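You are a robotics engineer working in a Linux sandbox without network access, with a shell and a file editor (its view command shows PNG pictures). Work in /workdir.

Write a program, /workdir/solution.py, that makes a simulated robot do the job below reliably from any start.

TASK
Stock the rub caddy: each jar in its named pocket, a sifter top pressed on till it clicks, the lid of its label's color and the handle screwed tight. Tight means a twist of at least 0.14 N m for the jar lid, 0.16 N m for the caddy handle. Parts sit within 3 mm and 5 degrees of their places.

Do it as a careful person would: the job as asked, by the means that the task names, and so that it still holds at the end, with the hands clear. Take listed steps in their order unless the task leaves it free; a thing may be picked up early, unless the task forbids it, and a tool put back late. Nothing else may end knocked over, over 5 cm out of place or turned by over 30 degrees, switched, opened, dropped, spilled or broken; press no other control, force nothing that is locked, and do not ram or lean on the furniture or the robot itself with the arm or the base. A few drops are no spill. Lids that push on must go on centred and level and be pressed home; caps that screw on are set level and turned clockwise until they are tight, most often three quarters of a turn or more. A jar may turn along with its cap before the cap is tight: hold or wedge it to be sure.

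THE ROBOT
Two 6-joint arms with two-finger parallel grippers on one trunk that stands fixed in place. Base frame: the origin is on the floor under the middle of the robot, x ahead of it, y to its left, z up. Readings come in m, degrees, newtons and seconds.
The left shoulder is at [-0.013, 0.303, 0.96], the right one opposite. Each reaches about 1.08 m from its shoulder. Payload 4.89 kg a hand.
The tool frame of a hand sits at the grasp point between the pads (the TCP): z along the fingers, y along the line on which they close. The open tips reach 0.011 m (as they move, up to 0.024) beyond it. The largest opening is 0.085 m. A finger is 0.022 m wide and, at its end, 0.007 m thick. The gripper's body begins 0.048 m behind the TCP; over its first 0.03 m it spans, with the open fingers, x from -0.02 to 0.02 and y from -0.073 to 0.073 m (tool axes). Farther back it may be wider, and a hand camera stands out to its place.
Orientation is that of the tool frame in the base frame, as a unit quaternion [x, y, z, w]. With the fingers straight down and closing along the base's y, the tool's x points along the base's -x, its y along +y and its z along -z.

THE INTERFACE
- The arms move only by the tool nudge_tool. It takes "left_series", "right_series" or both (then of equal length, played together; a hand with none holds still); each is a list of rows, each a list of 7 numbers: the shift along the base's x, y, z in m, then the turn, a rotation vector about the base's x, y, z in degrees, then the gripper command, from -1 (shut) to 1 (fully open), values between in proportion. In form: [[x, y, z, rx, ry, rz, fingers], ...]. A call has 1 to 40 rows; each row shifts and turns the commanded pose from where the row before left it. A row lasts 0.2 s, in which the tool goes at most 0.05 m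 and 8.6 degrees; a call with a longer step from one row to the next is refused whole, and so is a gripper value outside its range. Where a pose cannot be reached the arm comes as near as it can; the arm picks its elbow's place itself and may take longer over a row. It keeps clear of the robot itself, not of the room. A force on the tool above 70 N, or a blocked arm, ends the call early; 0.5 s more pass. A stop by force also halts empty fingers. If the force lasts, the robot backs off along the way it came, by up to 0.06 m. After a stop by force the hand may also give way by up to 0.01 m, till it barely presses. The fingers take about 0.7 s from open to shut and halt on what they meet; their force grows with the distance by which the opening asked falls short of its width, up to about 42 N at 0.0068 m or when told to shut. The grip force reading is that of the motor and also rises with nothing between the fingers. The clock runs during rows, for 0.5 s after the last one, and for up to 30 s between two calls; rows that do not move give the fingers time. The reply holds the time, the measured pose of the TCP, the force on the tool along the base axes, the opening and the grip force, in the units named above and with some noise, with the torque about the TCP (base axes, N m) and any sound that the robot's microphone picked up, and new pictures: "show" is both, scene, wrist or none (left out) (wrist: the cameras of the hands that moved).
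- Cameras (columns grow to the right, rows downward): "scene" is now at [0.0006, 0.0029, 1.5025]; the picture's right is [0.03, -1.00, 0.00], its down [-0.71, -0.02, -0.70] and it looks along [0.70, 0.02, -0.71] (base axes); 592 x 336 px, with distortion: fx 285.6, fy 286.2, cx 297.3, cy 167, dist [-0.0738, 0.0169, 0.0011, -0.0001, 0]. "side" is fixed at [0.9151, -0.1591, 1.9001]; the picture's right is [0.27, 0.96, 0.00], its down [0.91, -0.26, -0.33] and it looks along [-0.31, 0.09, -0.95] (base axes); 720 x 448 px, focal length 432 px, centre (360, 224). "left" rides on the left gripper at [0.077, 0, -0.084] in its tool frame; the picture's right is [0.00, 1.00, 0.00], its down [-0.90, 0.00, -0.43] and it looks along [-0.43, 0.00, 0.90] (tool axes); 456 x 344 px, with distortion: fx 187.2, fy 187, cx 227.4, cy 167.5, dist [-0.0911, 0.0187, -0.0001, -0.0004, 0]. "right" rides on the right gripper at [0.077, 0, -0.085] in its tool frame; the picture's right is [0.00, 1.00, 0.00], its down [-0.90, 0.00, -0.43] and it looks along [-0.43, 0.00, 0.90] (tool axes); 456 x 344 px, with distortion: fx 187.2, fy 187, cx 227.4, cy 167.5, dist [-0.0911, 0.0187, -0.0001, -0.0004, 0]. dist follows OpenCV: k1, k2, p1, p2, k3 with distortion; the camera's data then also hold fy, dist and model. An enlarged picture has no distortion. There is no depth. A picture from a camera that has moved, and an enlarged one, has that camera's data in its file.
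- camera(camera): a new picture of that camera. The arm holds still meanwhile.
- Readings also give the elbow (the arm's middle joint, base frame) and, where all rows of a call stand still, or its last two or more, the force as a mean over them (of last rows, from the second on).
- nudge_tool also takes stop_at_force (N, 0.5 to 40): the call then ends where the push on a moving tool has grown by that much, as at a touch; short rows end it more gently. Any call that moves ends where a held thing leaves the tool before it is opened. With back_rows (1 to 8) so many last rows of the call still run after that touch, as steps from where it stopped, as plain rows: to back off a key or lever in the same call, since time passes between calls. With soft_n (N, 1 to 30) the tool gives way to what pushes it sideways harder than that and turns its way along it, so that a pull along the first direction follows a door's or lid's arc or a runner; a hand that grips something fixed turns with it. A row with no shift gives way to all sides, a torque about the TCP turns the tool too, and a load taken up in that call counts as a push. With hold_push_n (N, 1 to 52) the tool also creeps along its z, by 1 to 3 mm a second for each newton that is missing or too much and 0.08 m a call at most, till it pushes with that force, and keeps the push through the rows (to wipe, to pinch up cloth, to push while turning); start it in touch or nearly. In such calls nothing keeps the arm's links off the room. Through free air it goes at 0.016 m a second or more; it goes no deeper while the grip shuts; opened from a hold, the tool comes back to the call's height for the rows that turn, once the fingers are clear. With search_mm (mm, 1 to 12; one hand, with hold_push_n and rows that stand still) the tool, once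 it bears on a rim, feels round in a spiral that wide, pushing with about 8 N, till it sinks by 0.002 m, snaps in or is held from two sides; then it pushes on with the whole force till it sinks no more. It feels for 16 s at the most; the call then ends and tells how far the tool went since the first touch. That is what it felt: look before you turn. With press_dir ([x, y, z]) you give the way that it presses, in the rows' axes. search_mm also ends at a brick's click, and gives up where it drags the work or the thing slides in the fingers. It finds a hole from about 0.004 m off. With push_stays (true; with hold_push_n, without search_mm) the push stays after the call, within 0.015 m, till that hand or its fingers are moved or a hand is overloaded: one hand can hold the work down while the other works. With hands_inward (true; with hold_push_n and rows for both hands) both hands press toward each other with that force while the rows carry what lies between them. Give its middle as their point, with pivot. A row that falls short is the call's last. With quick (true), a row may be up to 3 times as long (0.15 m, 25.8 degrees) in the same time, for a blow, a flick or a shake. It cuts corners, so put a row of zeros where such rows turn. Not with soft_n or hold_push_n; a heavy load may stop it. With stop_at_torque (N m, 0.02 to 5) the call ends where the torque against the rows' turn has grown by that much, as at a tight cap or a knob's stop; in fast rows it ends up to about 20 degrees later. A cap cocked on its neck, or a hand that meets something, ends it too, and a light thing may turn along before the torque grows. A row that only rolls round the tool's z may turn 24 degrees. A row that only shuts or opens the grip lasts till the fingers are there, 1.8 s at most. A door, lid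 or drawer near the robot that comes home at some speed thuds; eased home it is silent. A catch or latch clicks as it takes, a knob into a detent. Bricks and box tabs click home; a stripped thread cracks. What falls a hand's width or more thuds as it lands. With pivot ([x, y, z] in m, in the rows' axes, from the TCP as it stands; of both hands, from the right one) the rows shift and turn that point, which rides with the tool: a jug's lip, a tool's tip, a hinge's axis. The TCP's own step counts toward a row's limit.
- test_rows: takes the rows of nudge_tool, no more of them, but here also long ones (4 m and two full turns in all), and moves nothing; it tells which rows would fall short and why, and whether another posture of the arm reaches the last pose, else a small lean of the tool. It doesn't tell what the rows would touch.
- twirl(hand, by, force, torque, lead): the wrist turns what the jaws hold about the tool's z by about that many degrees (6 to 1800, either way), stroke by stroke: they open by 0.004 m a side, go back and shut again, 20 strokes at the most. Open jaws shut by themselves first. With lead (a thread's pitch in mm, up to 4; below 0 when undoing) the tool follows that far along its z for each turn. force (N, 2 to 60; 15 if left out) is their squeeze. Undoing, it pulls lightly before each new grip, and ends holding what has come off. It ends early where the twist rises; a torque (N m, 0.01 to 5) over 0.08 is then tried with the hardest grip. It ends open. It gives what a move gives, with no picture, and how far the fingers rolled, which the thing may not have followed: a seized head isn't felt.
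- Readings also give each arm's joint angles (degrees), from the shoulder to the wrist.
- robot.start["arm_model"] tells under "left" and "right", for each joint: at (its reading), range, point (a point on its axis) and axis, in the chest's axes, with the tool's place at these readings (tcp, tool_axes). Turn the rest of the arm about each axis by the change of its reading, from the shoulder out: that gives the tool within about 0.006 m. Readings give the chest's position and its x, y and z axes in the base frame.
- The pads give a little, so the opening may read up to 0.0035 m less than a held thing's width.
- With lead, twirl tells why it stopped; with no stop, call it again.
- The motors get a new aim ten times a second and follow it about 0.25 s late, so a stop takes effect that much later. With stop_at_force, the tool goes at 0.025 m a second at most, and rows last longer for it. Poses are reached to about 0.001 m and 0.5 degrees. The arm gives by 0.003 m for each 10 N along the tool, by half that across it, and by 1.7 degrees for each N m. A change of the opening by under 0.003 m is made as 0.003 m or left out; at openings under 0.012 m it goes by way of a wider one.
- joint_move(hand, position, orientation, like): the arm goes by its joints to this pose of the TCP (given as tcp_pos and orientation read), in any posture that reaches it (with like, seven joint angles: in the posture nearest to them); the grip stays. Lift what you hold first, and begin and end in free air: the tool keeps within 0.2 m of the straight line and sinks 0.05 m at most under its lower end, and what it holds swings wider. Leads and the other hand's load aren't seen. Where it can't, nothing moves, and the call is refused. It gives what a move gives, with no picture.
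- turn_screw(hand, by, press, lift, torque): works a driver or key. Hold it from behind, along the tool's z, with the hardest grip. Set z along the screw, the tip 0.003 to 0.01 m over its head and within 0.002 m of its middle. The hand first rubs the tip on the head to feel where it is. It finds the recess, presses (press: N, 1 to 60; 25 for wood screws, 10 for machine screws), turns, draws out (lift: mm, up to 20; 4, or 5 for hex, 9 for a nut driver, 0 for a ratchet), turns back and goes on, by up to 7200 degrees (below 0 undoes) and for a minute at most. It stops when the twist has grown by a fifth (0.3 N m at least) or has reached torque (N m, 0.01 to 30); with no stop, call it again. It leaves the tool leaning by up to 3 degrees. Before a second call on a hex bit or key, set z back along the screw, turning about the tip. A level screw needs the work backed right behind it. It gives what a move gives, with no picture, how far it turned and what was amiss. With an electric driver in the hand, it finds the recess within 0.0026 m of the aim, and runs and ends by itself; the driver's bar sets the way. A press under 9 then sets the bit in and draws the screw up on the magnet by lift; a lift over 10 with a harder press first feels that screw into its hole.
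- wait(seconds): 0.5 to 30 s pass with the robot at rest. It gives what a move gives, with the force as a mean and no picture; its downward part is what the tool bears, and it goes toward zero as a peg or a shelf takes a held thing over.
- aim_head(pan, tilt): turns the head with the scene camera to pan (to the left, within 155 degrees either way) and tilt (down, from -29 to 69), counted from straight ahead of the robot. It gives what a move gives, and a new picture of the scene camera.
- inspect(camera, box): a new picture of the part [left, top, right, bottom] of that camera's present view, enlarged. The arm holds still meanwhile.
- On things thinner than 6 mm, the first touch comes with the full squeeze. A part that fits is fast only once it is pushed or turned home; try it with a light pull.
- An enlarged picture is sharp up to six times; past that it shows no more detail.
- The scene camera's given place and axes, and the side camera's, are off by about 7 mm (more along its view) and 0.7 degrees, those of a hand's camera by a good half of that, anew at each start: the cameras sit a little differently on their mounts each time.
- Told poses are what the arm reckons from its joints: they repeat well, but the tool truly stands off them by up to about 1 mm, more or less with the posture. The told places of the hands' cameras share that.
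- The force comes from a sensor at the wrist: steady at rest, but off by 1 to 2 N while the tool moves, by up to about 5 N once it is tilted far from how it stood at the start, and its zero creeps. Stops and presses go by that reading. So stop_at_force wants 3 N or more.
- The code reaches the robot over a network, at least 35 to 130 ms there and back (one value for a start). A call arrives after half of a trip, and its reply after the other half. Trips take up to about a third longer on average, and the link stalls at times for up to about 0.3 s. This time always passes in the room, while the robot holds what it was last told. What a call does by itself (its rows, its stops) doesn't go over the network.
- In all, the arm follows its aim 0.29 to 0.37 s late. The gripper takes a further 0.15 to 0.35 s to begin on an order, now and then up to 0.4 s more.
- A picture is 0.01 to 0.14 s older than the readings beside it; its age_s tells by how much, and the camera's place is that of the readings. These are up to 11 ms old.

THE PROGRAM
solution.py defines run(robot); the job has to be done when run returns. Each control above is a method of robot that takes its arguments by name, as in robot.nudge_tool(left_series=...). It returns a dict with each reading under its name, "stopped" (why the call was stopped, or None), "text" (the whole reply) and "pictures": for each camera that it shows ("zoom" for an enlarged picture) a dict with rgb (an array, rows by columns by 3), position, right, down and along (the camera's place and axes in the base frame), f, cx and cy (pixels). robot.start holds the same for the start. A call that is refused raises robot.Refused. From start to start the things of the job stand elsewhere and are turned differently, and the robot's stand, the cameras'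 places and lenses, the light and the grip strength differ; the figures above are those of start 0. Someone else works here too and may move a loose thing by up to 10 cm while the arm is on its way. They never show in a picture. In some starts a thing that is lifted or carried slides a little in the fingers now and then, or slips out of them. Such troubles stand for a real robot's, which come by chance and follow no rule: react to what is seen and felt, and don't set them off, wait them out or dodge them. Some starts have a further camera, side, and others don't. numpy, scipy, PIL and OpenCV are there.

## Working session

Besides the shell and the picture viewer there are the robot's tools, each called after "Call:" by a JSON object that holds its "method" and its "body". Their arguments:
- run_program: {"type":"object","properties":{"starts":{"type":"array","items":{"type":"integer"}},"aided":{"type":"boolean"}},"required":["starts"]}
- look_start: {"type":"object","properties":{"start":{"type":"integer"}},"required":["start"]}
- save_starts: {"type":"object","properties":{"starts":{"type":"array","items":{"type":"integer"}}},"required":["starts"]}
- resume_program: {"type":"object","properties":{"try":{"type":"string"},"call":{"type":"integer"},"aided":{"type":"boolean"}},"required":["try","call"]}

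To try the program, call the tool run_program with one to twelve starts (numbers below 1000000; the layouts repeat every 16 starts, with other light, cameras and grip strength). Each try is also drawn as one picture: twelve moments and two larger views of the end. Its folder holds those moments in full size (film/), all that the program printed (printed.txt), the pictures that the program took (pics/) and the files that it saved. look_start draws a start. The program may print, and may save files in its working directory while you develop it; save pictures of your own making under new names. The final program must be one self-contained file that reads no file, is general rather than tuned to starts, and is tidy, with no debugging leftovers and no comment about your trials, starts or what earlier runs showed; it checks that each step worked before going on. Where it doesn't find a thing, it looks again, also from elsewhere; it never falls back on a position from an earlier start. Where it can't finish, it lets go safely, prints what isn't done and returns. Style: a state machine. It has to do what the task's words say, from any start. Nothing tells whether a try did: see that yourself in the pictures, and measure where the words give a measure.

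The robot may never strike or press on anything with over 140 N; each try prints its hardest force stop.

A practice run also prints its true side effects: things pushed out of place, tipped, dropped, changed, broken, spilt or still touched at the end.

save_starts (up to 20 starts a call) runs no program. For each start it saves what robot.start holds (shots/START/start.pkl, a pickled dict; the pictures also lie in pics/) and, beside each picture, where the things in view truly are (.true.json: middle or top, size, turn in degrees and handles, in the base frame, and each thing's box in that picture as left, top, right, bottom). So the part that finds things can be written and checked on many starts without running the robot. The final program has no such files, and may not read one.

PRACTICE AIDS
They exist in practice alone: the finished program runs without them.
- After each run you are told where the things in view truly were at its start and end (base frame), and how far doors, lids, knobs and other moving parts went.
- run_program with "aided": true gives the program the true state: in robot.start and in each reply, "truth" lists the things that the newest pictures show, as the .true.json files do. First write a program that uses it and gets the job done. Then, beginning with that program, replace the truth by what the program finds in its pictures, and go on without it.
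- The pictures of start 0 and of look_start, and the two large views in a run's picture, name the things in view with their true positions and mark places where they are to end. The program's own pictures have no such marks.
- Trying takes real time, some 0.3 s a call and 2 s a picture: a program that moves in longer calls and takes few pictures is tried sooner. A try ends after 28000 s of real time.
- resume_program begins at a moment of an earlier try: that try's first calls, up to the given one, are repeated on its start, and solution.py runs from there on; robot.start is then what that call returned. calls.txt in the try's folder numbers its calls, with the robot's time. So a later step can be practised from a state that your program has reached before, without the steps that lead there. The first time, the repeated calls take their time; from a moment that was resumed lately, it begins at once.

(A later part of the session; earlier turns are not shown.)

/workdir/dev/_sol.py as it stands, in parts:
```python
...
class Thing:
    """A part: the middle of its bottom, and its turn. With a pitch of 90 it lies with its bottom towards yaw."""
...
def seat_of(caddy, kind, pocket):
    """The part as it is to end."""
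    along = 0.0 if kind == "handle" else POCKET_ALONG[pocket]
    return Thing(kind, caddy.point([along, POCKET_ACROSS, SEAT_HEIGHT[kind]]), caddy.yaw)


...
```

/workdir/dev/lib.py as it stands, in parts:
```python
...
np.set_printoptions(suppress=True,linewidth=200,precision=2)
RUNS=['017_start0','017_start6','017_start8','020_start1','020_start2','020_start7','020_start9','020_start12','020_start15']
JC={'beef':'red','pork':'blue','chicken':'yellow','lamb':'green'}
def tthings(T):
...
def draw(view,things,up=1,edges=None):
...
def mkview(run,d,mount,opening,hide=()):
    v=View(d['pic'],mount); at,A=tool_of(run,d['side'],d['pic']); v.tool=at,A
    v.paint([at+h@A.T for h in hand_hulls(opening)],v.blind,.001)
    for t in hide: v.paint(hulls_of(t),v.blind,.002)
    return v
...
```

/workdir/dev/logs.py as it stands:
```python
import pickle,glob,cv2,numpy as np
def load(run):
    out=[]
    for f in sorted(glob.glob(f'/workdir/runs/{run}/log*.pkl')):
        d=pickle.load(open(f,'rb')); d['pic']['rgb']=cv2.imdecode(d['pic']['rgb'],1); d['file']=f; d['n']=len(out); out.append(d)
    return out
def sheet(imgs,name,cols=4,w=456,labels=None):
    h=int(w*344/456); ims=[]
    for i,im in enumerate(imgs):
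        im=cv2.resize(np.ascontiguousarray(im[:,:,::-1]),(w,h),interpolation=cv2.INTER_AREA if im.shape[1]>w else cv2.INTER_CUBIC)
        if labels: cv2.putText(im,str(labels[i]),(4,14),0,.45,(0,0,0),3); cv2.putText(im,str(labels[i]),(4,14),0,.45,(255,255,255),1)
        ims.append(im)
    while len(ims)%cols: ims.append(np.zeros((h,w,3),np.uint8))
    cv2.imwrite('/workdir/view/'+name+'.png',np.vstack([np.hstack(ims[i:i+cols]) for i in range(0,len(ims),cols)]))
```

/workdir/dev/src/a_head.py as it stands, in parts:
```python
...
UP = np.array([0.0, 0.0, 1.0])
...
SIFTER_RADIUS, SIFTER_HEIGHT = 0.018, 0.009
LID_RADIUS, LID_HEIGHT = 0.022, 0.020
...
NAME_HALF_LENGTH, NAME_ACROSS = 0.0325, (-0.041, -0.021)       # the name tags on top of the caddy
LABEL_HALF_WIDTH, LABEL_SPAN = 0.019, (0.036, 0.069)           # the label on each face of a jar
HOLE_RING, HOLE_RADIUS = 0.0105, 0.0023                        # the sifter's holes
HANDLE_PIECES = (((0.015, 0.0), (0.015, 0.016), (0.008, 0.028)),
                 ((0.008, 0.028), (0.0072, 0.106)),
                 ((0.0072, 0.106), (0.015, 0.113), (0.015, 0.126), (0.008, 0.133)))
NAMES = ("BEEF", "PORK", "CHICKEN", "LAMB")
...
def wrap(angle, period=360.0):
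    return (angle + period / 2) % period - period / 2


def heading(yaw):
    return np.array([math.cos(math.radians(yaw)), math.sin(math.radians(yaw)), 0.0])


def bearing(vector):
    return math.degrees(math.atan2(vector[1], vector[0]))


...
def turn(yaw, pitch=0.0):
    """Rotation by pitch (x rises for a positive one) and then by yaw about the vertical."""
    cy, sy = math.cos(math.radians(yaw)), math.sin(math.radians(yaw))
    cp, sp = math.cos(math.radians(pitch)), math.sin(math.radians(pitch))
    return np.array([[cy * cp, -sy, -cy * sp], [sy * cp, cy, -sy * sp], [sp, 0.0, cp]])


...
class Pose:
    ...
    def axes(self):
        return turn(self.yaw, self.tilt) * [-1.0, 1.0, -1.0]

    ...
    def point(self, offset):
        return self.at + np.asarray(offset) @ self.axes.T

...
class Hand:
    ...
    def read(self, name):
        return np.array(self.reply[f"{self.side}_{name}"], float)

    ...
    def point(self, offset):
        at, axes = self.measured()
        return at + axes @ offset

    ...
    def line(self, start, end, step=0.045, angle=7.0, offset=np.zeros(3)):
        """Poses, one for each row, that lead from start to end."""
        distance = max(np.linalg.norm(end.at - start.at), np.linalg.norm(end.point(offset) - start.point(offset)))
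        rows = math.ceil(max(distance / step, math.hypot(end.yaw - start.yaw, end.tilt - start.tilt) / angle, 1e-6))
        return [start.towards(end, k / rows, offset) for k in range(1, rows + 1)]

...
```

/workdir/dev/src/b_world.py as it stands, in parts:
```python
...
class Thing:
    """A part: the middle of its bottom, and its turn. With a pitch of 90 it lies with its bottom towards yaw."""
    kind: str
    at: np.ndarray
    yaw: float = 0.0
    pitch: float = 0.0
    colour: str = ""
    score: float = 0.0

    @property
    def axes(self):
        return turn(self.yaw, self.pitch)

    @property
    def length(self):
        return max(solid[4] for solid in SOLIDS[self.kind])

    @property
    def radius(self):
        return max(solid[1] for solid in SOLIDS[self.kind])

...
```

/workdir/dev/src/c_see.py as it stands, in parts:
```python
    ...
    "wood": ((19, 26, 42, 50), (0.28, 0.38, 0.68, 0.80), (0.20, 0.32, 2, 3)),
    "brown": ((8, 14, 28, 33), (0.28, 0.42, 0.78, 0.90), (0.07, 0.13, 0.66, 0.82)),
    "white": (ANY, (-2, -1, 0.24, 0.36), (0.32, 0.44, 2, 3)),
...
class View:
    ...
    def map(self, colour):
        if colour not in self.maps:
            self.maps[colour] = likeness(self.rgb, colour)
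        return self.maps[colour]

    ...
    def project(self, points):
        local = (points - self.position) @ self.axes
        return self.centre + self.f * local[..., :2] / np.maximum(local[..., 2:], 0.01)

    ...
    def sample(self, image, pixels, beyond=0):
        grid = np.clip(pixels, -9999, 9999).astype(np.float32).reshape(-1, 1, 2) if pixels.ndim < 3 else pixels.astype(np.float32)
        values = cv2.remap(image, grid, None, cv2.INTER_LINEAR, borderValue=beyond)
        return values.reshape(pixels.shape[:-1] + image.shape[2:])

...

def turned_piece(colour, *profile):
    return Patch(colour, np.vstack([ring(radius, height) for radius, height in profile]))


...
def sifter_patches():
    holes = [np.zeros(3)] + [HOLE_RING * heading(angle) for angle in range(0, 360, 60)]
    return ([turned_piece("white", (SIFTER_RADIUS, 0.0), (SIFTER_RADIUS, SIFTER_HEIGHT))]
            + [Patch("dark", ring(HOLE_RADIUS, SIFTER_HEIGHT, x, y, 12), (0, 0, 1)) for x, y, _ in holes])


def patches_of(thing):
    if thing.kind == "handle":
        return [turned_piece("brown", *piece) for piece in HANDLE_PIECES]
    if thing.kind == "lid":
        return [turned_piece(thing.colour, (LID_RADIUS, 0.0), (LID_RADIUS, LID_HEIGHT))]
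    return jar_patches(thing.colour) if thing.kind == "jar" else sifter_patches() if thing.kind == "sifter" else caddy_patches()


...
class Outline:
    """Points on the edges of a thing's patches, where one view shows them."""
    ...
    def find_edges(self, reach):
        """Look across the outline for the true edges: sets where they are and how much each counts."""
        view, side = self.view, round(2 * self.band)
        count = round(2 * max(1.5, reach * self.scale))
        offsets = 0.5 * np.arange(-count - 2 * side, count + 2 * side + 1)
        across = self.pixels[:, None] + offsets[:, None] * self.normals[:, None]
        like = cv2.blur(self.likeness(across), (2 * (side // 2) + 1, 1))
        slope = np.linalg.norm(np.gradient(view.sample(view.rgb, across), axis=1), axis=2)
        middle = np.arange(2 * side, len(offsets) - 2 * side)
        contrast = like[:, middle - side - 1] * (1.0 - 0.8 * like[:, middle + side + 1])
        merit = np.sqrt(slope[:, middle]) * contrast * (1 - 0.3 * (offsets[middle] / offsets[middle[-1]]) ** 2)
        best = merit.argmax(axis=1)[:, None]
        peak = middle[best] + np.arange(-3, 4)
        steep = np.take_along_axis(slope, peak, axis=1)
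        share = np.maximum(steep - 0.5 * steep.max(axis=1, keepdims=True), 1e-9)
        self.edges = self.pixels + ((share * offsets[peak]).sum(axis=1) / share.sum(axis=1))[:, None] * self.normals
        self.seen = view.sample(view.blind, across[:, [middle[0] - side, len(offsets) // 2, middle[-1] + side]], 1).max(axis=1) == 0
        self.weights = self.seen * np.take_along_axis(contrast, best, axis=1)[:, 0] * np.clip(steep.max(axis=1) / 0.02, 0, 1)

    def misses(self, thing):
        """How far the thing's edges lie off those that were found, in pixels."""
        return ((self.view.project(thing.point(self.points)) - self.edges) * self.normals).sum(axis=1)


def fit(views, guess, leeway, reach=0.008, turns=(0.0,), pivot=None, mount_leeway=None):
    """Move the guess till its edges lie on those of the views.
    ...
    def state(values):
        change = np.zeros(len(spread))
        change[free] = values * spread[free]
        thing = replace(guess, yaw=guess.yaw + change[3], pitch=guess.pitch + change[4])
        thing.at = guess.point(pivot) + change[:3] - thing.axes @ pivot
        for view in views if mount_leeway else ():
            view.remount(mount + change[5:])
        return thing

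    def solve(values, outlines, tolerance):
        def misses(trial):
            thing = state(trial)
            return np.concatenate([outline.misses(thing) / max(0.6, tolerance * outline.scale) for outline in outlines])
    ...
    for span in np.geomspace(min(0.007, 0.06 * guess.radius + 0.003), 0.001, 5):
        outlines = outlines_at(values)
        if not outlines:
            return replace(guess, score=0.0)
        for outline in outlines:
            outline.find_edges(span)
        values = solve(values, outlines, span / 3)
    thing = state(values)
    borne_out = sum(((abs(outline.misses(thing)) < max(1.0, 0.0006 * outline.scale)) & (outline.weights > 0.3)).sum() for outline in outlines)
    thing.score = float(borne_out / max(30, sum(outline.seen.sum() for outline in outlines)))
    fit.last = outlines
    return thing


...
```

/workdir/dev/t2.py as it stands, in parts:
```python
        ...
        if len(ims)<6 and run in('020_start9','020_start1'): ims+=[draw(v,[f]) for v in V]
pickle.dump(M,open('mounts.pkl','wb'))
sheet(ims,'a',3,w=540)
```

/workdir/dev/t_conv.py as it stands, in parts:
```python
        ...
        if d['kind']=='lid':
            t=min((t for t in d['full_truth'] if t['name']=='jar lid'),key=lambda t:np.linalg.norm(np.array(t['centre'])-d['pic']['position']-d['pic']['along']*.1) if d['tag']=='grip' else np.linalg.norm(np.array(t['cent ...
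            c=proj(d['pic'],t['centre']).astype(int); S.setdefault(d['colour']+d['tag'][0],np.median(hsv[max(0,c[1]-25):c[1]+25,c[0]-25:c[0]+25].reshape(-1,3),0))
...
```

View /workdir/view/a.png

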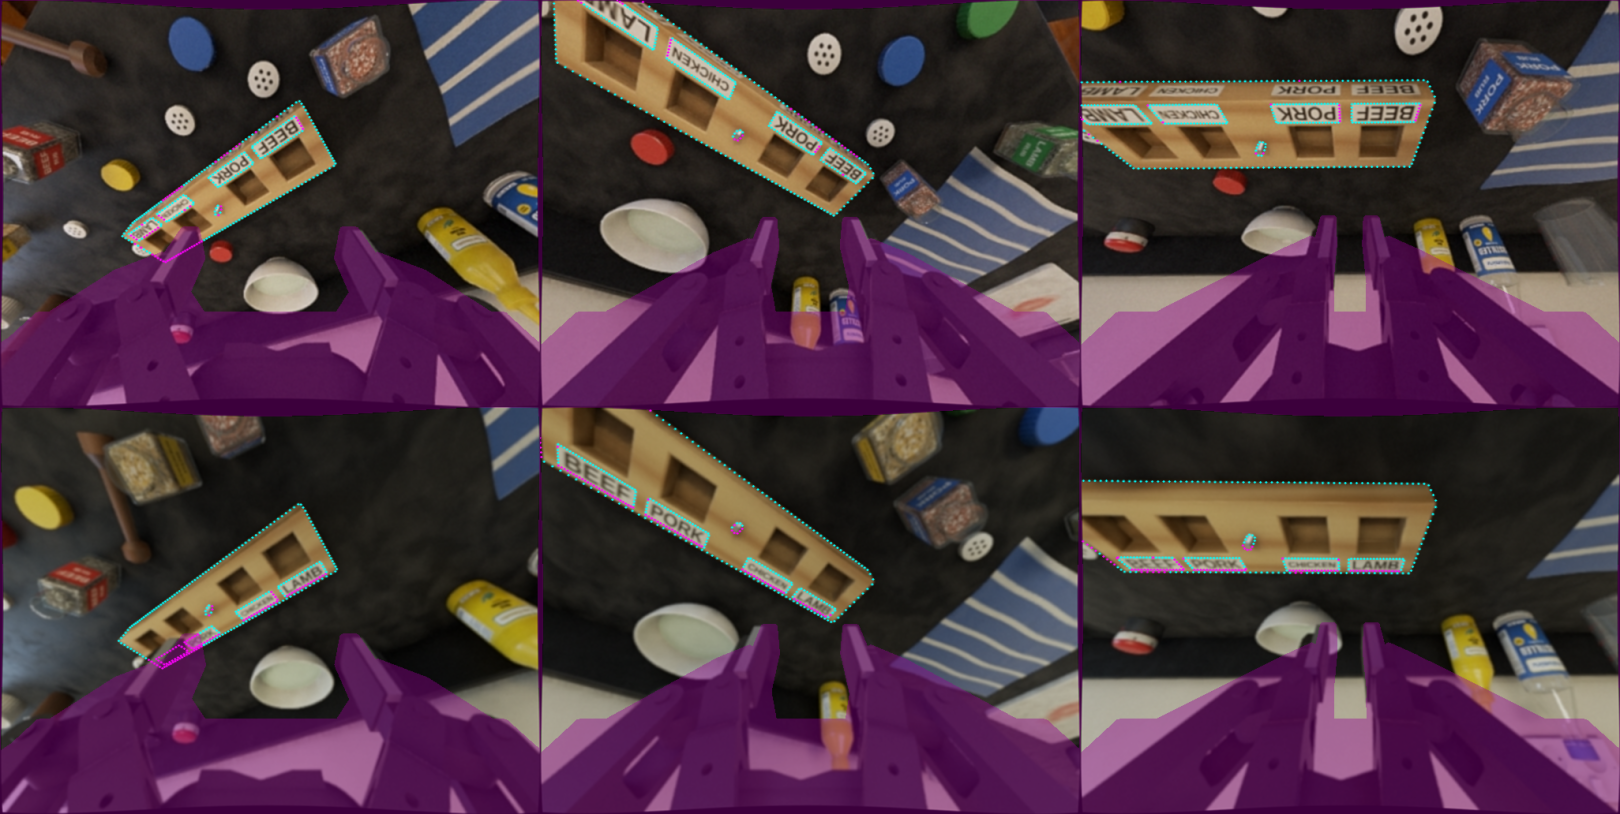

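```bash
cd /workdir; cat > dev/t3.py <<'E'
from lib import *
M=pickle.load(open('mounts.pkl','rb'))
kind,tag=sys.argv[1:3]; ims=[]; E=[]; lab=[]
W={'jar':.044,'lid':.044,'sifter':.036,'handle':.03}
rng=np.random.default_rng(0)
for run in RUNS:
    for d in load(run):
        if d['tag']!=tag or d.get('kind')!=kind: continue
        v=mkview(run,d,M[run,d['side']],W[kind]+(.013 if tag=='part' else .007 if tag=='check' else 0))
        T=[t for t in tthings(d['full_truth']) if t.kind==kind]
        at,A=v.tool
        if tag=='part': ref=Thing(kind,d['at'],d['yaw'],d['pitch'],d['colour'])
        elif tag=='grip':
            tilt=math.degrees(math.atan2(-A[2,0],-A[2,2])); ref=Thing(kind,at+A@d['offset'],bearing(A[:,1])-90,tilt-d['lean'],d['colour'])
        else:
            ref=seat_of(Thing('caddy',*d['caddy']),kind,d['pocket']); ref.colour=('red','blue','yellow','green')[d['pocket']]
        if not T: continue
        t=min(T,key=lambda t:np.linalg.norm(t.centre-ref.middle))
        if np.linalg.norm(t.centre-ref.middle)>.015 or (kind=='jar' and t.tilt>20): continue
        g=replace(ref,at=ref.at+rng.normal(0,.002,3)*[1,1,tag=='grip'])
        lee={'part':(.005,.002,10*(kind!='lid'),3*(kind=='handle')),'grip':(.005,.005,.5 if kind!='sifter' else 0,5),'check':(.003,.003,3*(kind=='jar'),0)}[tag]
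        if kind=='sifter': lee=(lee[0],lee[1],30,lee[3]) if tag!='grip' else lee
        t0=time.time(); f=fit([v],g,lee,.01,turns=range(-25,35,10) if kind=='sifter' and tag!='grip' else (0,))
        e=(f.middle-t.centre)*1e3; h=heading(bearing(A[:,1])-90); e=np.array([e@h,e@np.cross(UP,h),e[2]])
        E.append((*e,wrap(f.yaw-t.yaw,90) if kind=='jar' else 0,abs(f.pitch)-t.tilt,f.score)); ims.append(draw(v,[f])); lab.append('%s %d %s %.2f'%(run[9:],d['n'],e.round(1),f.score))
E=np.array(E); print(len(E),'median',np.median(E,0),'\nstd',E.std(0),'\nmin',E.min(0),'\nmax',E.max(0))
o=np.argsort(E[:,5]); o=list(o[:6])+list(o[-2:])
sheet([ims[i] for i in o],'a',4,w=400,labels=[lab[i] for i in o])
E
cd dev; python t3.py jar part
```

```text
36 median [ 3.05 -0.28 -3.68  0.04  0.    0.69] 
std [1.26 0.75 1.59 0.38 0.   0.03] 
min [-1.97 -1.79 -4.85 -0.77  0.    0.55] 
max [4.88 1.17 3.   0.74 0.   0.72]
```

View /workdir/view/a.png

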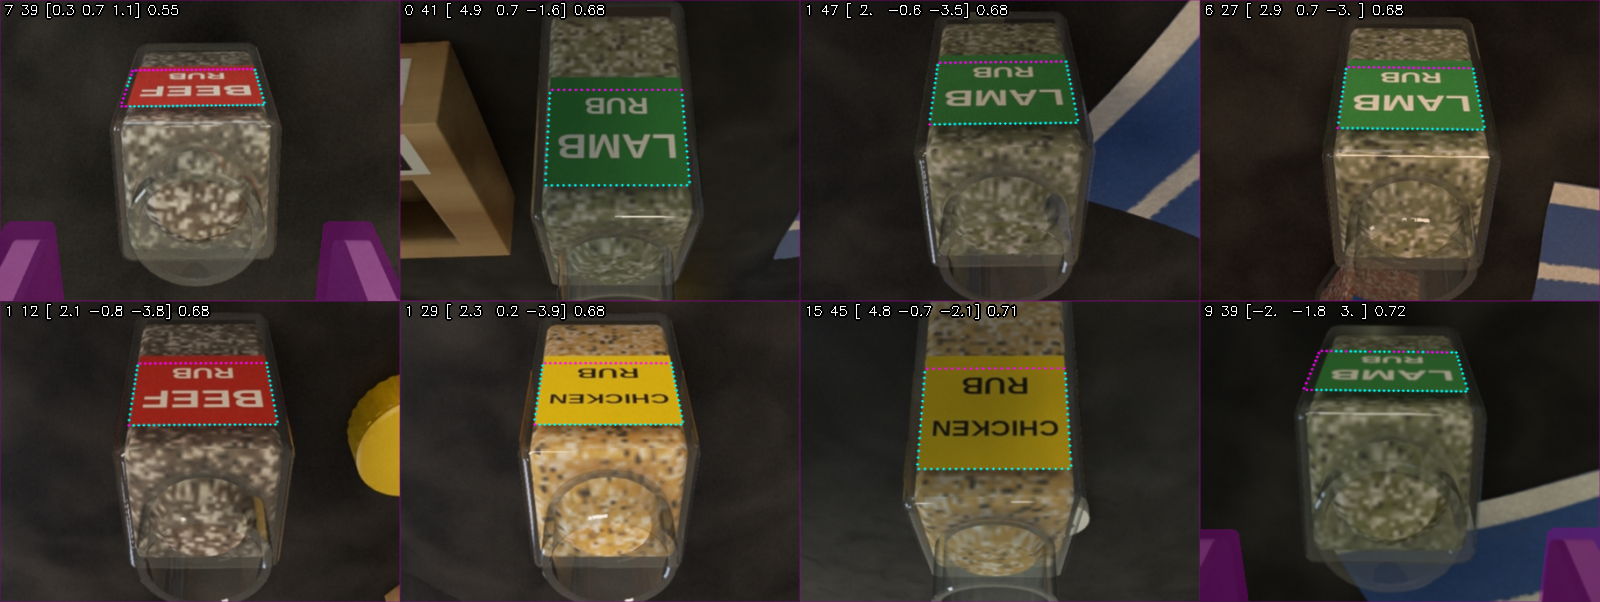

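```bash
cd /workdir; cat > dev/t4.py <<'E'
from lib import *
M=pickle.load(open('mounts.pkl','rb'))
R=[];D=[]
for run in RUNS:
    for d in load(run):
        if d.get('kind')=='jar' and d['tag'] in('part','check','grip'):
            v=mkview(run,d,M[run,d['side']],.06); T=[t for t in tthings(d['full_truth']) if t.kind=='jar' and t.tilt==0]
            t=min(T,key=lambda t:np.linalg.norm(v.project(t.middle)-[228,172]))
            if np.linalg.norm(v.project(t.middle)-[228,172])>90: continue
            y=max((t.yaw+k*90 for k in range(4)),key=lambda y:heading(y)@(v.position-t.at)); f=replace(t,yaw=y)
            a,z=np.meshgrid(np.arange(-25,25,.1),np.arange(15,85,.1))
            P=f.point(np.stack([np.full_like(a,.022),a/1e3,z/1e3],-1)); m=v.sample(v.map(t.colour),v.project(P))>.5
            m=cv2.morphologyEx(m.astype(np.uint8),cv2.MORPH_OPEN,np.ones((12,12))); m=cv2.morphologyEx(m,cv2.MORPH_CLOSE,np.ones((50,50)))
            if m.sum()<80000: continue
            c=np.flatnonzero(m.mean(0)>.25); r=np.flatnonzero(m.mean(1)>.5); s=v.position-f.point([.022,0,.05])
            R.append(((c[-1]-c[0])/10,15+r[0]/10,15+r[-1]/10,math.degrees(math.asin(s[2]/np.linalg.norm(s)))))
        if d.get('kind')=='sifter' and d['tag'] in('part','check'):
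            v=mkview(run,d,M[run,d['side']],.06); T=[t for t in tthings(d['full_truth']) if t.kind=='sifter']
            t=min(T,key=lambda t:np.linalg.norm(v.project(t.middle)-[228,172]))
            a,b=np.meshgrid(np.arange(-20,20,.1),np.arange(-20,20,.1)); g=v.sample(v.rgb,v.project(t.point(np.stack([a/1e3,b/1e3,np.full_like(a,.009)],-1)))).mean(2)
            hi=np.percentile(g[a*a+b*b<15**2],70); lo=np.percentile(g[a*a+b*b<15**2],3); n,l,st,ce=cv2.connectedComponentsWithStats(((g<(hi+lo)/2)&(a*a+b*b<15.5**2)).astype(np.uint8))
            if n==8: ce=ce[1:]/10-20; c=ce.mean(0); D.append((np.sort(np.linalg.norm(ce-c,axis=1))[1:].mean(),np.sqrt(st[1:,4].mean()/np.pi)/10,*c))
R=np.array(R); print(len(R),np.median(R,0),R.std(0))
for lo,hi in((0,40),(40,52),(52,90)): q=R[(R[:,3]>lo)&(R[:,3]<=hi)]; print(lo,hi,len(q),np.median(q,0))
D=np.array(D); print(len(D),np.median(D,0),D.std(0))
E
cd dev; python t4.py
cat > t5.py <<'E'
from lib import *
M=pickle.load(open('mounts.pkl','rb')); ims=[]
for run in ('017_start8','020_start7','020_start12','020_start9'):
    for d in load(run):
        if d.get('kind')=='handle' and d['tag']=='part':
            v=mkview(run,d,M[run,d['side']],.06); t=[t for t in tthings(d['full_truth']) if t.kind=='handle'][0]
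            s=v.position-t.middle; ax=t.axes[:,2]; side=np.cross(ax,s); side/=np.linalg.norm(side)
            z,w=np.meshgrid(np.arange(-10,143,.1),np.arange(-20,20,.1)); P=t.at+z[...,None]*ax/1e3+w[...,None]*side/1e3
            im=(np.clip(v.sample(v.rgb,v.project(P))*1.5,0,1)*255).astype(np.uint8)
            for k in range(0,140,5): cv2.line(im,((k+10)*10,0),((k+10)*10,10 if k%10 else 25),(255,255,0),1)
            for k in (-15,-8,8,15): cv2.line(im,(0,(k+20)*10),(1530,(k+20)*10),(0,120,120),1)
            print(run,math.degrees(math.acos(s@ax/np.linalg.norm(s))),np.linalg.norm(s)); ims.append(im); break
cv2.imwrite('/workdir/view/a.png',np.vstack(ims[:3])[...,::-1])
E
python t5.py
```

```text
101 [36.5  33.2  70.   58.33] [ 0.39  1.26  0.99 11.69]
0 40 7 [36.   33.8  69.7  17.94]
40 52 40 [36.35 33.25 69.95 44.79]
52 90 54 [36.55 32.9  70.05 59.99]
70 [ 8.84  2.33 -0.02 -0.4 ] [0.08 0.06 0.75 0.85]
017_start8 68.25405359651 0.18402524515073398
020_start7 68.23249002508783 0.18633757847899374
020_start12 69.11032480681754 0.1803735338126189
020_start9 118.02537677994862 0.1479193208763822
```

View /workdir/view/a.png

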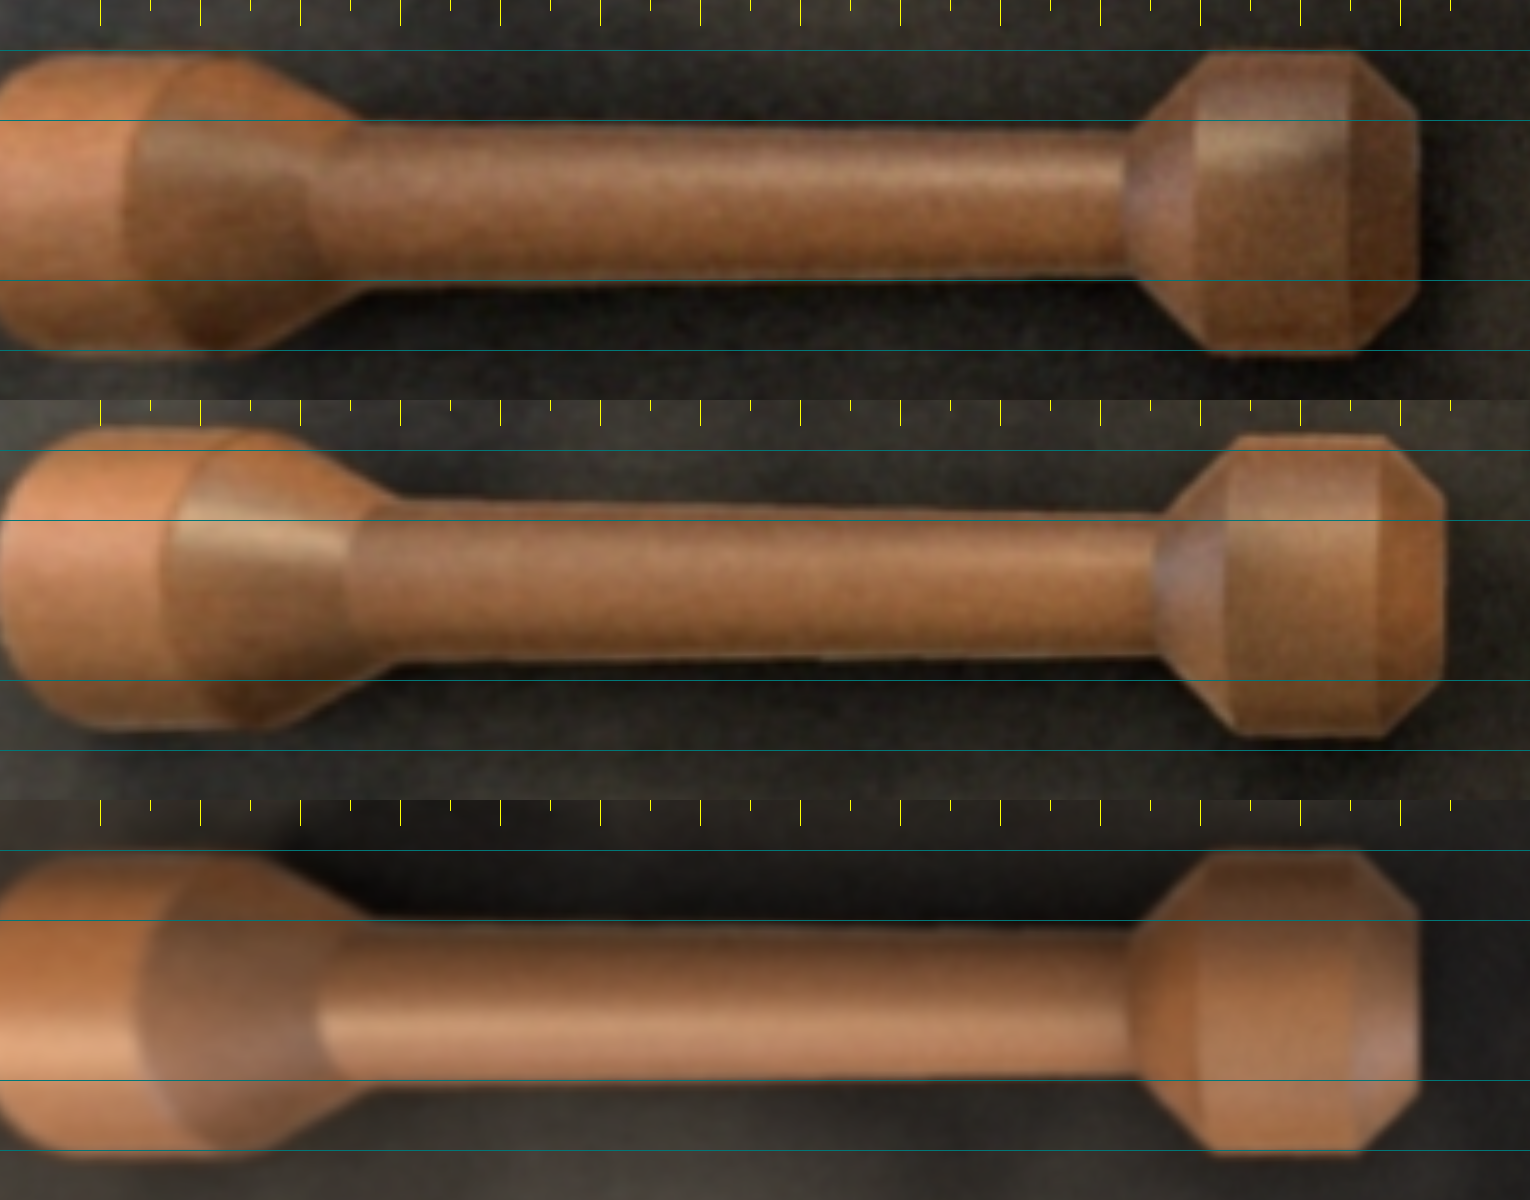

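```bash
cd /workdir; python - <<'E'
p='/workdir/dev/src/a_head.py'
s=open(p).read()
s=s.replace("0.019, (0.036, 0.069) ","0.0182, (0.033, 0.070)").replace("0.0105, 0.0023 ","0.00885, 0.0023")
s=s.replace('''(((0.015, 0.0), (0.015, 0.016), (0.008, 0.028)),
                 ((0.008, 0.028), (0.0072, 0.106)),
                 ((0.0072, 0.106), (0.015, 0.113), (0.015, 0.126), (0.008, 0.133)))''','''(((0.015, 0.0), (0.015, 0.014), (0.008, 0.027)),
                 ((0.008, 0.027), (0.0072, 0.104)),
                 ((0.0072, 0.104), (0.015, 0.112), (0.015, 0.127), (0.009, 0.133)))''')
open(p,'w').write(s)
E
cd dev; for k in jar sifter lid handle; do for t in part grip check; do echo "== $k $t"; python t3.py $k $t 2>&1 | tail -4; cp ../view/a.png ../view/f_${k}_$t.png; done; done
```

```text
== jar part
36 median [ 0.29 -0.26 -0.57  0.13  0.    1.  ] 
std [0.71 0.73 0.62 0.46 0.   0.02] 
min [-1.02 -1.79 -2.13 -0.65  0.    0.86] 
max [1.85 1.44 0.58 1.83 0.   1.  ]
== jar grip
37 median [ 0.03 -0.2   0.22  0.08  1.08  1.  ] 
std [0.57 0.55 0.84 0.37 1.27 0.01] 
min [-1.4  -1.35 -1.43 -0.68  0.03  0.92] 
max [1.25 1.26 2.24 1.03 4.69 1.  ]
== jar check
35 median [ 0.42 -0.38 -0.75  0.06  0.    1.  ] 
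std [0.76 0.69 0.73 0.35 0.   0.01] 
min [-0.84 -1.31 -2.2  -0.62  0.    0.94] 
max [1.9  1.46 1.07 1.09 0.   1.  ]
== sifter part
36 median [-0.55 -0.37  0.83  0.    0.    0.99] 
std [0.58 0.68 0.41 0.   0.   0.04] 
min [-1.47 -1.32 -0.12  0.    0.    0.83] 
max [0.64 1.42 1.56 0.   0.   1.  ]
== sifter grip
36 median [-1.71 -0.32  0.59  0.    1.32  0.51] 
std [1.39 0.68 0.85 0.   1.09 0.21] 
min [-2.6  -1.75 -3.83  0.   -2.11  0.2 ] 
max [5.89 0.93 1.5  0.   4.51 1.  ]
== sifter check
35 median [-0.93 -0.16  0.2   0.    0.    0.99] 
std [0.56 0.7  0.46 0.   0.   0.03] 
min [-1.93 -1.51 -1.09  0.    0.    0.84] 
max [0.48 1.49 0.89 0.   0.   1.  ]
== lid part
35 median [ 0.93 -0.26 -1.92  0.    0.    1.  ] 
std [0.78 0.63 0.5  0.   0.   0.05] 
min [-0.69 -1.25 -3.23  0.    0.    0.76] 
max [ 3.29  1.09 -0.93  0.    0.    1.  ]
== lid grip
35 median [-0.03 -0.28 -0.39  0.    2.15  1.  ] 
std [0.78 0.58 0.84 0.   1.19 0.13] 
min [-2.52 -1.57 -2.21  0.   -1.52  0.58] 
max [1.5  0.69 1.49 0.   2.83 1.  ]
== lid check
35 median [ 1.1  -0.27 -1.96  0.    0.    0.95] 
std [0.76 0.44 0.72 0.   0.   0.11] 
min [-0.87 -1.11 -3.61  0.    0.    0.55] 
max [2.6  0.8  0.14 0.   0.   1.  ]
== handle part
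32 median [-0.05 -0.09  0.1   0.    0.03  0.04] 
std [3.31 6.28 0.35 0.   3.94 0.39] 
min [ -5.76 -10.99  -0.75   0.    -6.29   0.  ] 
max [ 6.7  11.98  1.25  0.    6.25  1.  ]
== handle grip
18 median [ 3.49 -0.28 -1.47  0.   -2.11  0.74] 
std [1.34 0.38 1.39 0.   1.83 0.09] 
min [ 0.52 -0.78 -2.23  0.   -3.42  0.61] 
max [4.17 0.51 2.89 0.   2.03 0.96]
== handle check
4 median [ 0.05  0.   -0.52  0.    0.    0.83] 
std [1.04 0.71 0.86 0.   0.   0.06] 
min [-1.15 -0.77 -1.86  0.    0.    0.78] 
max [1.75 1.16 0.55 0.   0.   0.95]
```

```bash
cd /workdir; python -c "
import cv2,numpy as np
a=[cv2.imread(f'view/f_{k}.png') for k in ('lid_grip','sifter_grip','handle_grip','lid_check')]
cv2.imwrite('view/a.png',np.vstack([np.hstack([i[:301,:800],i[301:,800:]]) for i in a]))"
```

```text
(no output)
```

View /workdir/view/a.png

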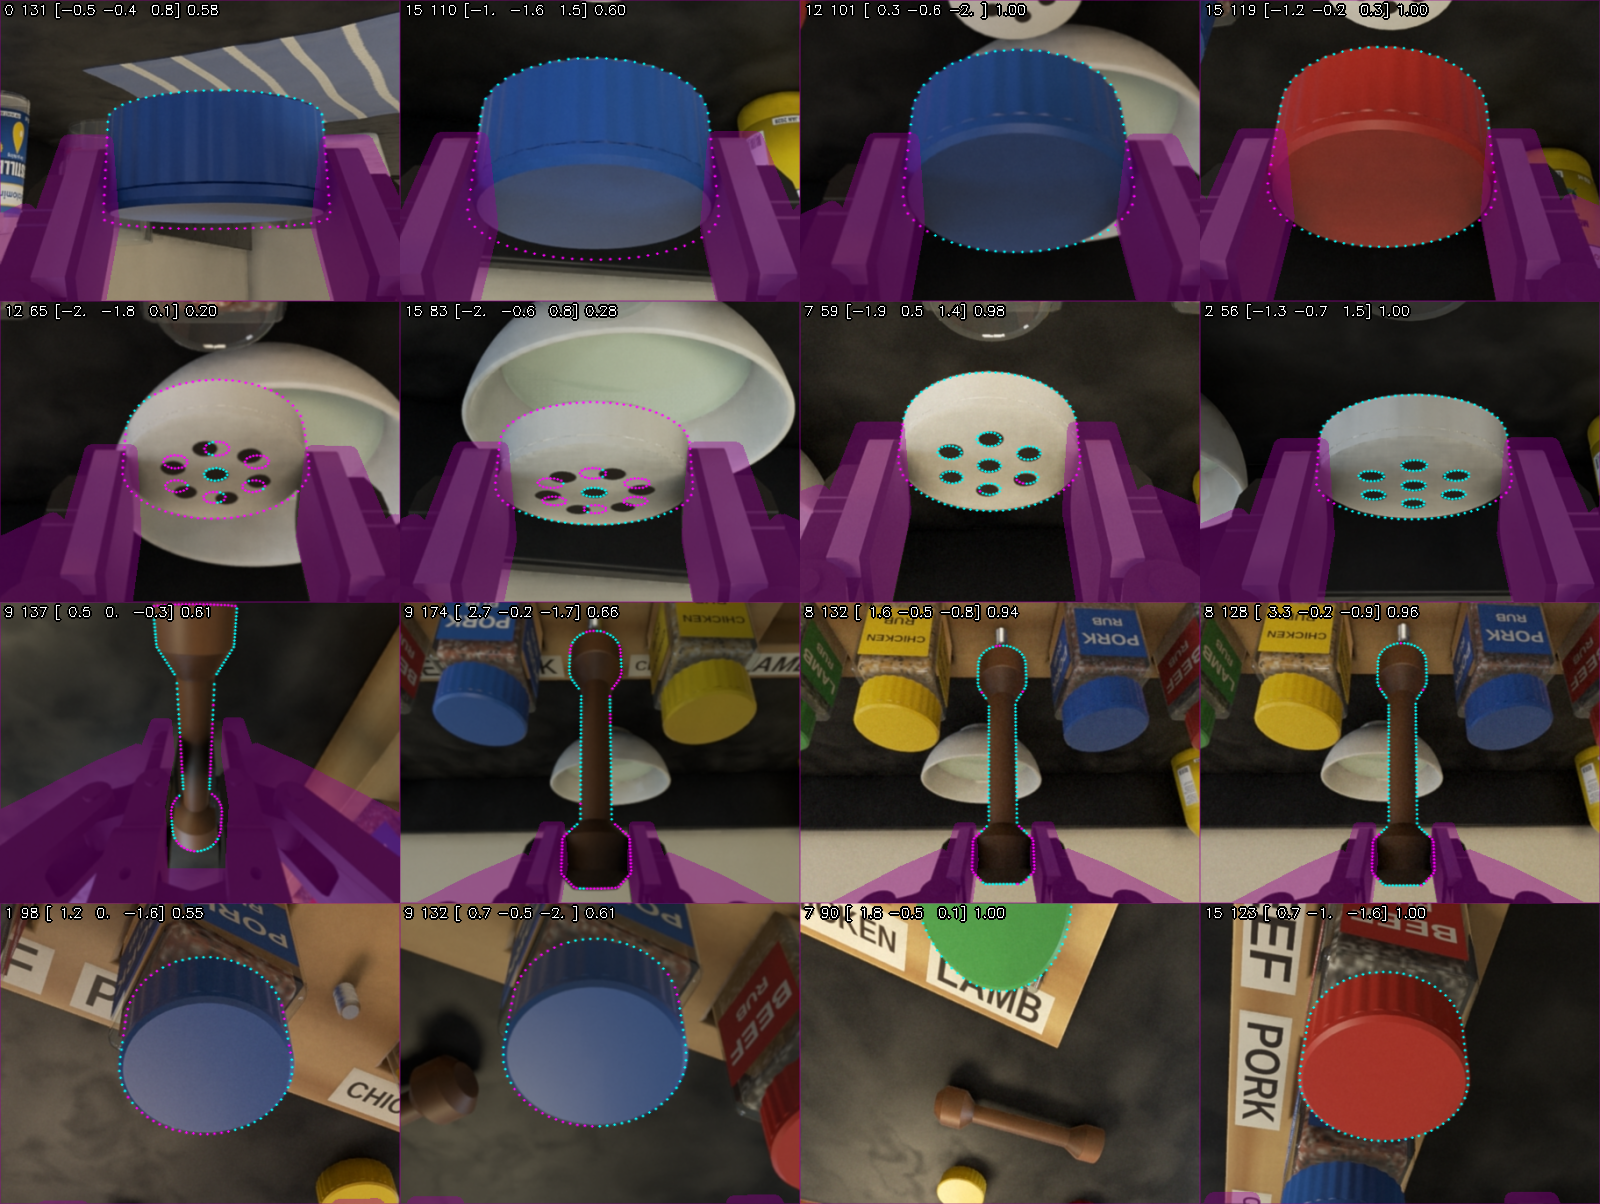

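```bash
cd /workdir; python - <<'E'
p='/workdir/dev/src/a_head.py'
s=open(p).read()
s=s.replace('''HANDLE_PIECES = (''','''# Profiles of the turned parts, as (radius, height); the handle's in three convex pieces.
SIFTER_PROFILE = ((0.018, 0.0), (0.018, 0.0082), (0.0173, 0.009))
LID_PROFILE = ((0.0218, 0.0), (0.0218, 0.0185), (0.0203, 0.020))
HANDLE_PIECES = (''')
open(p,'w').write(s)
p='/workdir/dev/src/b_world.py'
s=open(p).read()
s=s.replace('''    score: float = 0.0

    @property
    def axes(self):
        return turn(self.yaw, self.pitch)
''','''    score: float = 0.0               # how well the pictures bear it out
    spin: float = 0.0                # about its own axis

    @property
    def axes(self):
        return turn(self.yaw, self.pitch) @ turn(self.spin)
''')
open(p,'w').write(s)
p='/workdir/dev/src/c_see.py'
s=open(p).read()
s=s.replace('''turned_piece("white", (SIFTER_RADIUS, 0.0), (SIFTER_RADIUS, SIFTER_HEIGHT))''','''turned_piece("white", SIFTER_PROFILE)''')
s=s.replace('''turned_piece(thing.colour, (LID_RADIUS, 0.0), (LID_RADIUS, LID_HEIGHT))''','''turned_piece(thing.colour, LID_PROFILE)''')
s=s.replace('''turned_piece("brown", *piece)''','''turned_piece("brown", piece)''').replace("def turned_piece(colour, *profile):","def turned_piece(colour, profile):")
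s=s.replace('''        contrast = like[:, middle - side - 1] * (1.0 - 0.8 * like[:, middle + side + 1])
''','''        contrast = (0.25 + 0.75 * like[:, middle - side - 1]) * (1.0 - 0.7 * like[:, middle + side + 1])
''')
s=s.replace("(outline.weights > 0.3)","(outline.weights > 0.28)")
s=s.replace('''        thing = replace(guess, yaw=guess.yaw + change[3], pitch=guess.pitch + change[4])
''','''        spin = change[3] * (guess.kind == "sifter" and guess.upright)
        thing = replace(guess, yaw=guess.yaw + change[3] - spin, pitch=guess.pitch + change[4], spin=guess.spin + spin)
''')
s=s.replace("(0.07, 0.13, 0.66, 0.82)","(0.04, 0.09, 0.70, 0.88)")
open(p,'w').write(s)
E
cat > dev/t6.py <<'E'
from lib import *
M=pickle.load(open('mounts.pkl','rb'))
kind=sys.argv[1]; W={'jar':.044,'lid':.044,'sifter':.036,'handle':.03}; C=[]
for run in RUNS:
    for d in load(run):
        tag=d['tag']
        if tag not in('part','grip','check') or d.get('kind')!=kind: continue
        if kind=='handle' and tag=='part' and run in('020_start1','020_start15','017_start0') : continue
        if kind!='handle' and (d['n']//2)%3: continue
        v=mkview(run,d,M[run,d['side']],W[kind]+(.013 if tag=='part' else .007 if tag=='check' else 0))
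        T=[t for t in tthings(d['full_truth']) if t.kind==kind]; at,A=v.tool
        if tag=='part': ref=Thing(kind,d['at'],d['yaw'],d['pitch'],d['colour'])
        elif tag=='grip':
            tilt=math.degrees(math.atan2(-A[2,0],-A[2,2])); ref=Thing(kind,at+A@d['offset'],bearing(A[:,1])-90,tilt-d['lean'],d['colour'])
        else: ref=seat_of(Thing('caddy',*d['caddy']),kind,d['pocket']); ref.colour=('red','blue','yellow','green')[d['pocket']]
        t=min(T,key=lambda t:np.linalg.norm(t.centre-ref.middle))
        if np.linalg.norm(t.centre-ref.middle)>.015 or (kind=='jar' and t.tilt>20): continue
        lee=(.004,.004,30 if kind=='sifter' else 3*(kind!='lid'),4*(tag=='grip'))
        f=fit([v],ref,lee,.008,turns=range(-25,35,10) if kind=='sifter' else (0,))
        if f.score>.7: C.append((v,f,t,lee,tag))
print(len(C))
def setp(x):
    x=x/1e3
    if kind=='lid': S.LID_PROFILE=((x[0],x[4]),(x[0],x[3]-x[1]),(x[0]-x[2],x[3]))
    if kind=='sifter': S.SIFTER_PROFILE=((x[0],x[5]),(x[0],x[3]-x[1]),(x[0]-x[1],x[3])); S.HOLE_RING=x[2]; S.SIFTER_HEIGHT=x[3]; S.HOLE_RADIUS=x[4]
    if kind=='jar': S.LABEL_HALF_WIDTH=x[0]; S.LABEL_SPAN=(x[1],x[2]); S.JAR_WIDTH=2*x[3]
    if kind=='handle': S.HANDLE_PIECES=(((x[0],x[10]),(x[0],x[1]),(x[2],x[3])),((x[2],x[3]),(x[4],x[5])),((x[4],x[5]),(x[0],x[6]),(x[0],x[7]),(x[8],x[9])))
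x=np.array({'lid':[21.8,1.5,1.5,20,0],'sifter':[18,.8,8.85,9,2.3,0],'jar':[18.2,33,70,22],'handle':[15,14,8,27,7.2,104,112,127,9,133,0]}[kind],float)
def res(x):
    setp(x); R=[]
    for v,f,t,lee,tag in C:
        o=Outline(v,f); o.find_edges(.001); R.append(o)
    return R
# linearised joint fit: shape parameters shift the edges; poses are free but tied to the truth
for it in range(3):
    O=res(x); n=len(x); H=np.eye(n)/1.5**2; g=np.zeros(n); Jx=[]
    for k in range(n):
        y=x.copy(); y[k]+=.2; setp(y); col=[]
        for (v,f,*_),o in zip(C,O):
            q=Outline(v,f); j=np.linalg.norm(o.pixels[:,None]-q.pixels[None],axis=2).argmin(1); col.append(((q.pixels[j]-o.pixels)*q.normals[j]).sum(1)/.2)
        Jx.append(col)
    setp(x); rms=[]; B={}
    for i,((v,f,t,lee,tag),o) in enumerate(zip(C,O)):
        r=o.misses(f); w=o.weights/(1+(r/.7)**2)/.7**2; w*=min(1,60/w.sum()); P=[]
        for k in range(3): P.append(o.misses(replace(f,at=f.at+np.eye(3)[k]*1e-3))-r)
        if tag=='grip': h=replace(f,pitch=f.pitch+1); h.at=f.middle-h.axes[:,2]*f.length/2; P.append(o.misses(h)-r)
        P=np.array(P).T; J=np.array([c[i] for c in Jx]).T; e=np.r_[(f.middle-t.centre)*1e3,np.zeros(P.shape[1]-3)]; L=np.diag(([1/.8**2]*3+[1/2**2])[:P.shape[1]])
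        if tag=='grip' and t.tilt==0 and abs(f.pitch)<10: e[3]=f.pitch; L[3,3]=1/.5**2
        Hp=P.T@(w[:,None]*P)+L; Hx=P.T@(w[:,None]*J); gp=P.T@(w*r)+L@e
        H+=J.T@(w[:,None]*J)-Hx.T@np.linalg.solve(Hp,Hx); g+=J.T@(w*r)-Hx.T@np.linalg.solve(Hp,gp); rms.append(np.sqrt(np.average(np.minimum(r*r,4),weights=o.weights)))
        s=f.middle-v.position; s/=np.linalg.norm(s); B.setdefault(tag,[]).append((e[:3]@s,e[2],f.pitch if tag=='grip' and t.tilt==0 else np.nan))
    print(x,'rms %.2f'%np.mean(rms),{k:np.nanmedian(b,0) for k,b in B.items()})
    x=x-np.linalg.solve(H,g); setp(x)
    C=[(v,fit([v],f,lee,.002),t,lee,tag) for v,f,t,lee,tag in C]
print(x)
E
cd dev; for k in lid sifter jar handle; do python t6.py $k 2>&1 | grep -v -i -E "warn|return"; done
```

```text
  print(x,'rms %.2f'%np.mean(rms),{k:np.nanmedian(b,0) for k,b in B.items()})
32
[21.8  1.5  1.5 20.   0. ] rms 0.74 {'grip': array([-1.94,  1.07, -1.63]), 'part': array([-1.66,  1.18,   nan]), 'check': array([-1.7 ,  1.46,   nan])}
[22.21  1.51  1.64 19.81  0.23] rms 0.54 {'grip': array([-0.56,  0.28, -0.48]), 'part': array([-0.04, -0.05,   nan]), 'check': array([-0.18,  0.06,   nan])}
[22.26  1.56  1.75 19.75  0.33] rms 0.52 {'grip': array([-0.47,  0.23, -0.03]), 'part': array([ 0.01, -0.06,   nan]), 'check': array([-0.23,  0.03,   nan])}
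[22.27  1.63  1.85 19.8   0.37]
  print(x,'rms %.2f'%np.mean(rms),{k:np.nanmedian(b,0) for k,b in B.items()})
31
[18.    0.8   8.85  9.    2.3   0.  ] rms 0.38 {'part': array([-1.95,  1.49,   nan]), 'grip': array([-2.04,  0.96, -0.71]), 'check': array([-1.36,  0.88,   nan])}
[18.27  0.92  8.86  9.01  2.38 -0.07] rms 0.26 {'part': array([-0.25,  0.39,   nan]), 'grip': array([-0.56,  0.17, -0.52]), 'check': array([ 0.32, -0.35,   nan])}
[18.28  0.93  8.85  8.97  2.4  -0.1 ] rms 0.25 {'part': array([-0.17,  0.37,   nan]), 'grip': array([-0.45,  0.15, -0.45]), 'check': array([ 0.4 , -0.39,   nan])}
[18.29  0.93  8.84  8.92  2.4  -0.16]
  print(x,'rms %.2f'%np.mean(rms),{k:np.nanmedian(b,0) for k,b in B.items()})
34
[18.2 33.  70.  22. ] rms 0.53 {'grip': array([-0.5 ,  0.35,  1.2 ]), 'part': array([ 1.01, -0.66,   nan]), 'check': array([ 1.03, -0.62,   nan])}
[18.12 33.75 70.02 22.32] rms 0.30 {'grip': array([-0.42,  0.11,  0.42]), 'part': array([0.15, 0.16,  nan]), 'check': array([-0.04,  0.07,   nan])}
[18.05 34.45 70.46 22.75] rms 0.30 {'grip': array([-0.15, -0.18,  0.24]), 'part': array([0.08, 0.2 ,  nan]), 'check': array([-0.11,  0.13,   nan])}
[18.   34.84 70.73 22.98]
  print(x,'rms %.2f'%np.mean(rms),{k:np.nanmedian(b,0) for k,b in B.items()})
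28
[ 15.   14.    8.   27.    7.2 104.  112.  127.    9.  133.    0. ] rms 0.64 {'part': array([-0.18,  0.16,   nan]), 'grip': array([ 3.92, -1.5 , -1.77]), 'check': array([ 0.07, -0.54,   nan])}
[ 14.96  14.43   8.07  27.31   7.05 104.09 112.07 126.16   9.24 131.93  -0.19] rms 0.53 {'part': array([-1.22,  0.65,   nan]), 'grip': array([ 1.92, -0.58, -1.09]), 'check': array([-1.18,  0.61,   nan])}
[ 14.96  14.86   8.13  27.42   7.   104.15 112.17 126.07   9.47 131.77  -0.26] rms 0.51 {'part': array([-1.3 ,  0.63,   nan]), 'grip': array([ 1.44, -0.46, -0.96]), 'check': array([-1.24,  0.63,   nan])}
[ 14.96  14.98   8.16  27.43   6.99 104.08 112.2  126.     9.57 131.68  -0.3 ]
```

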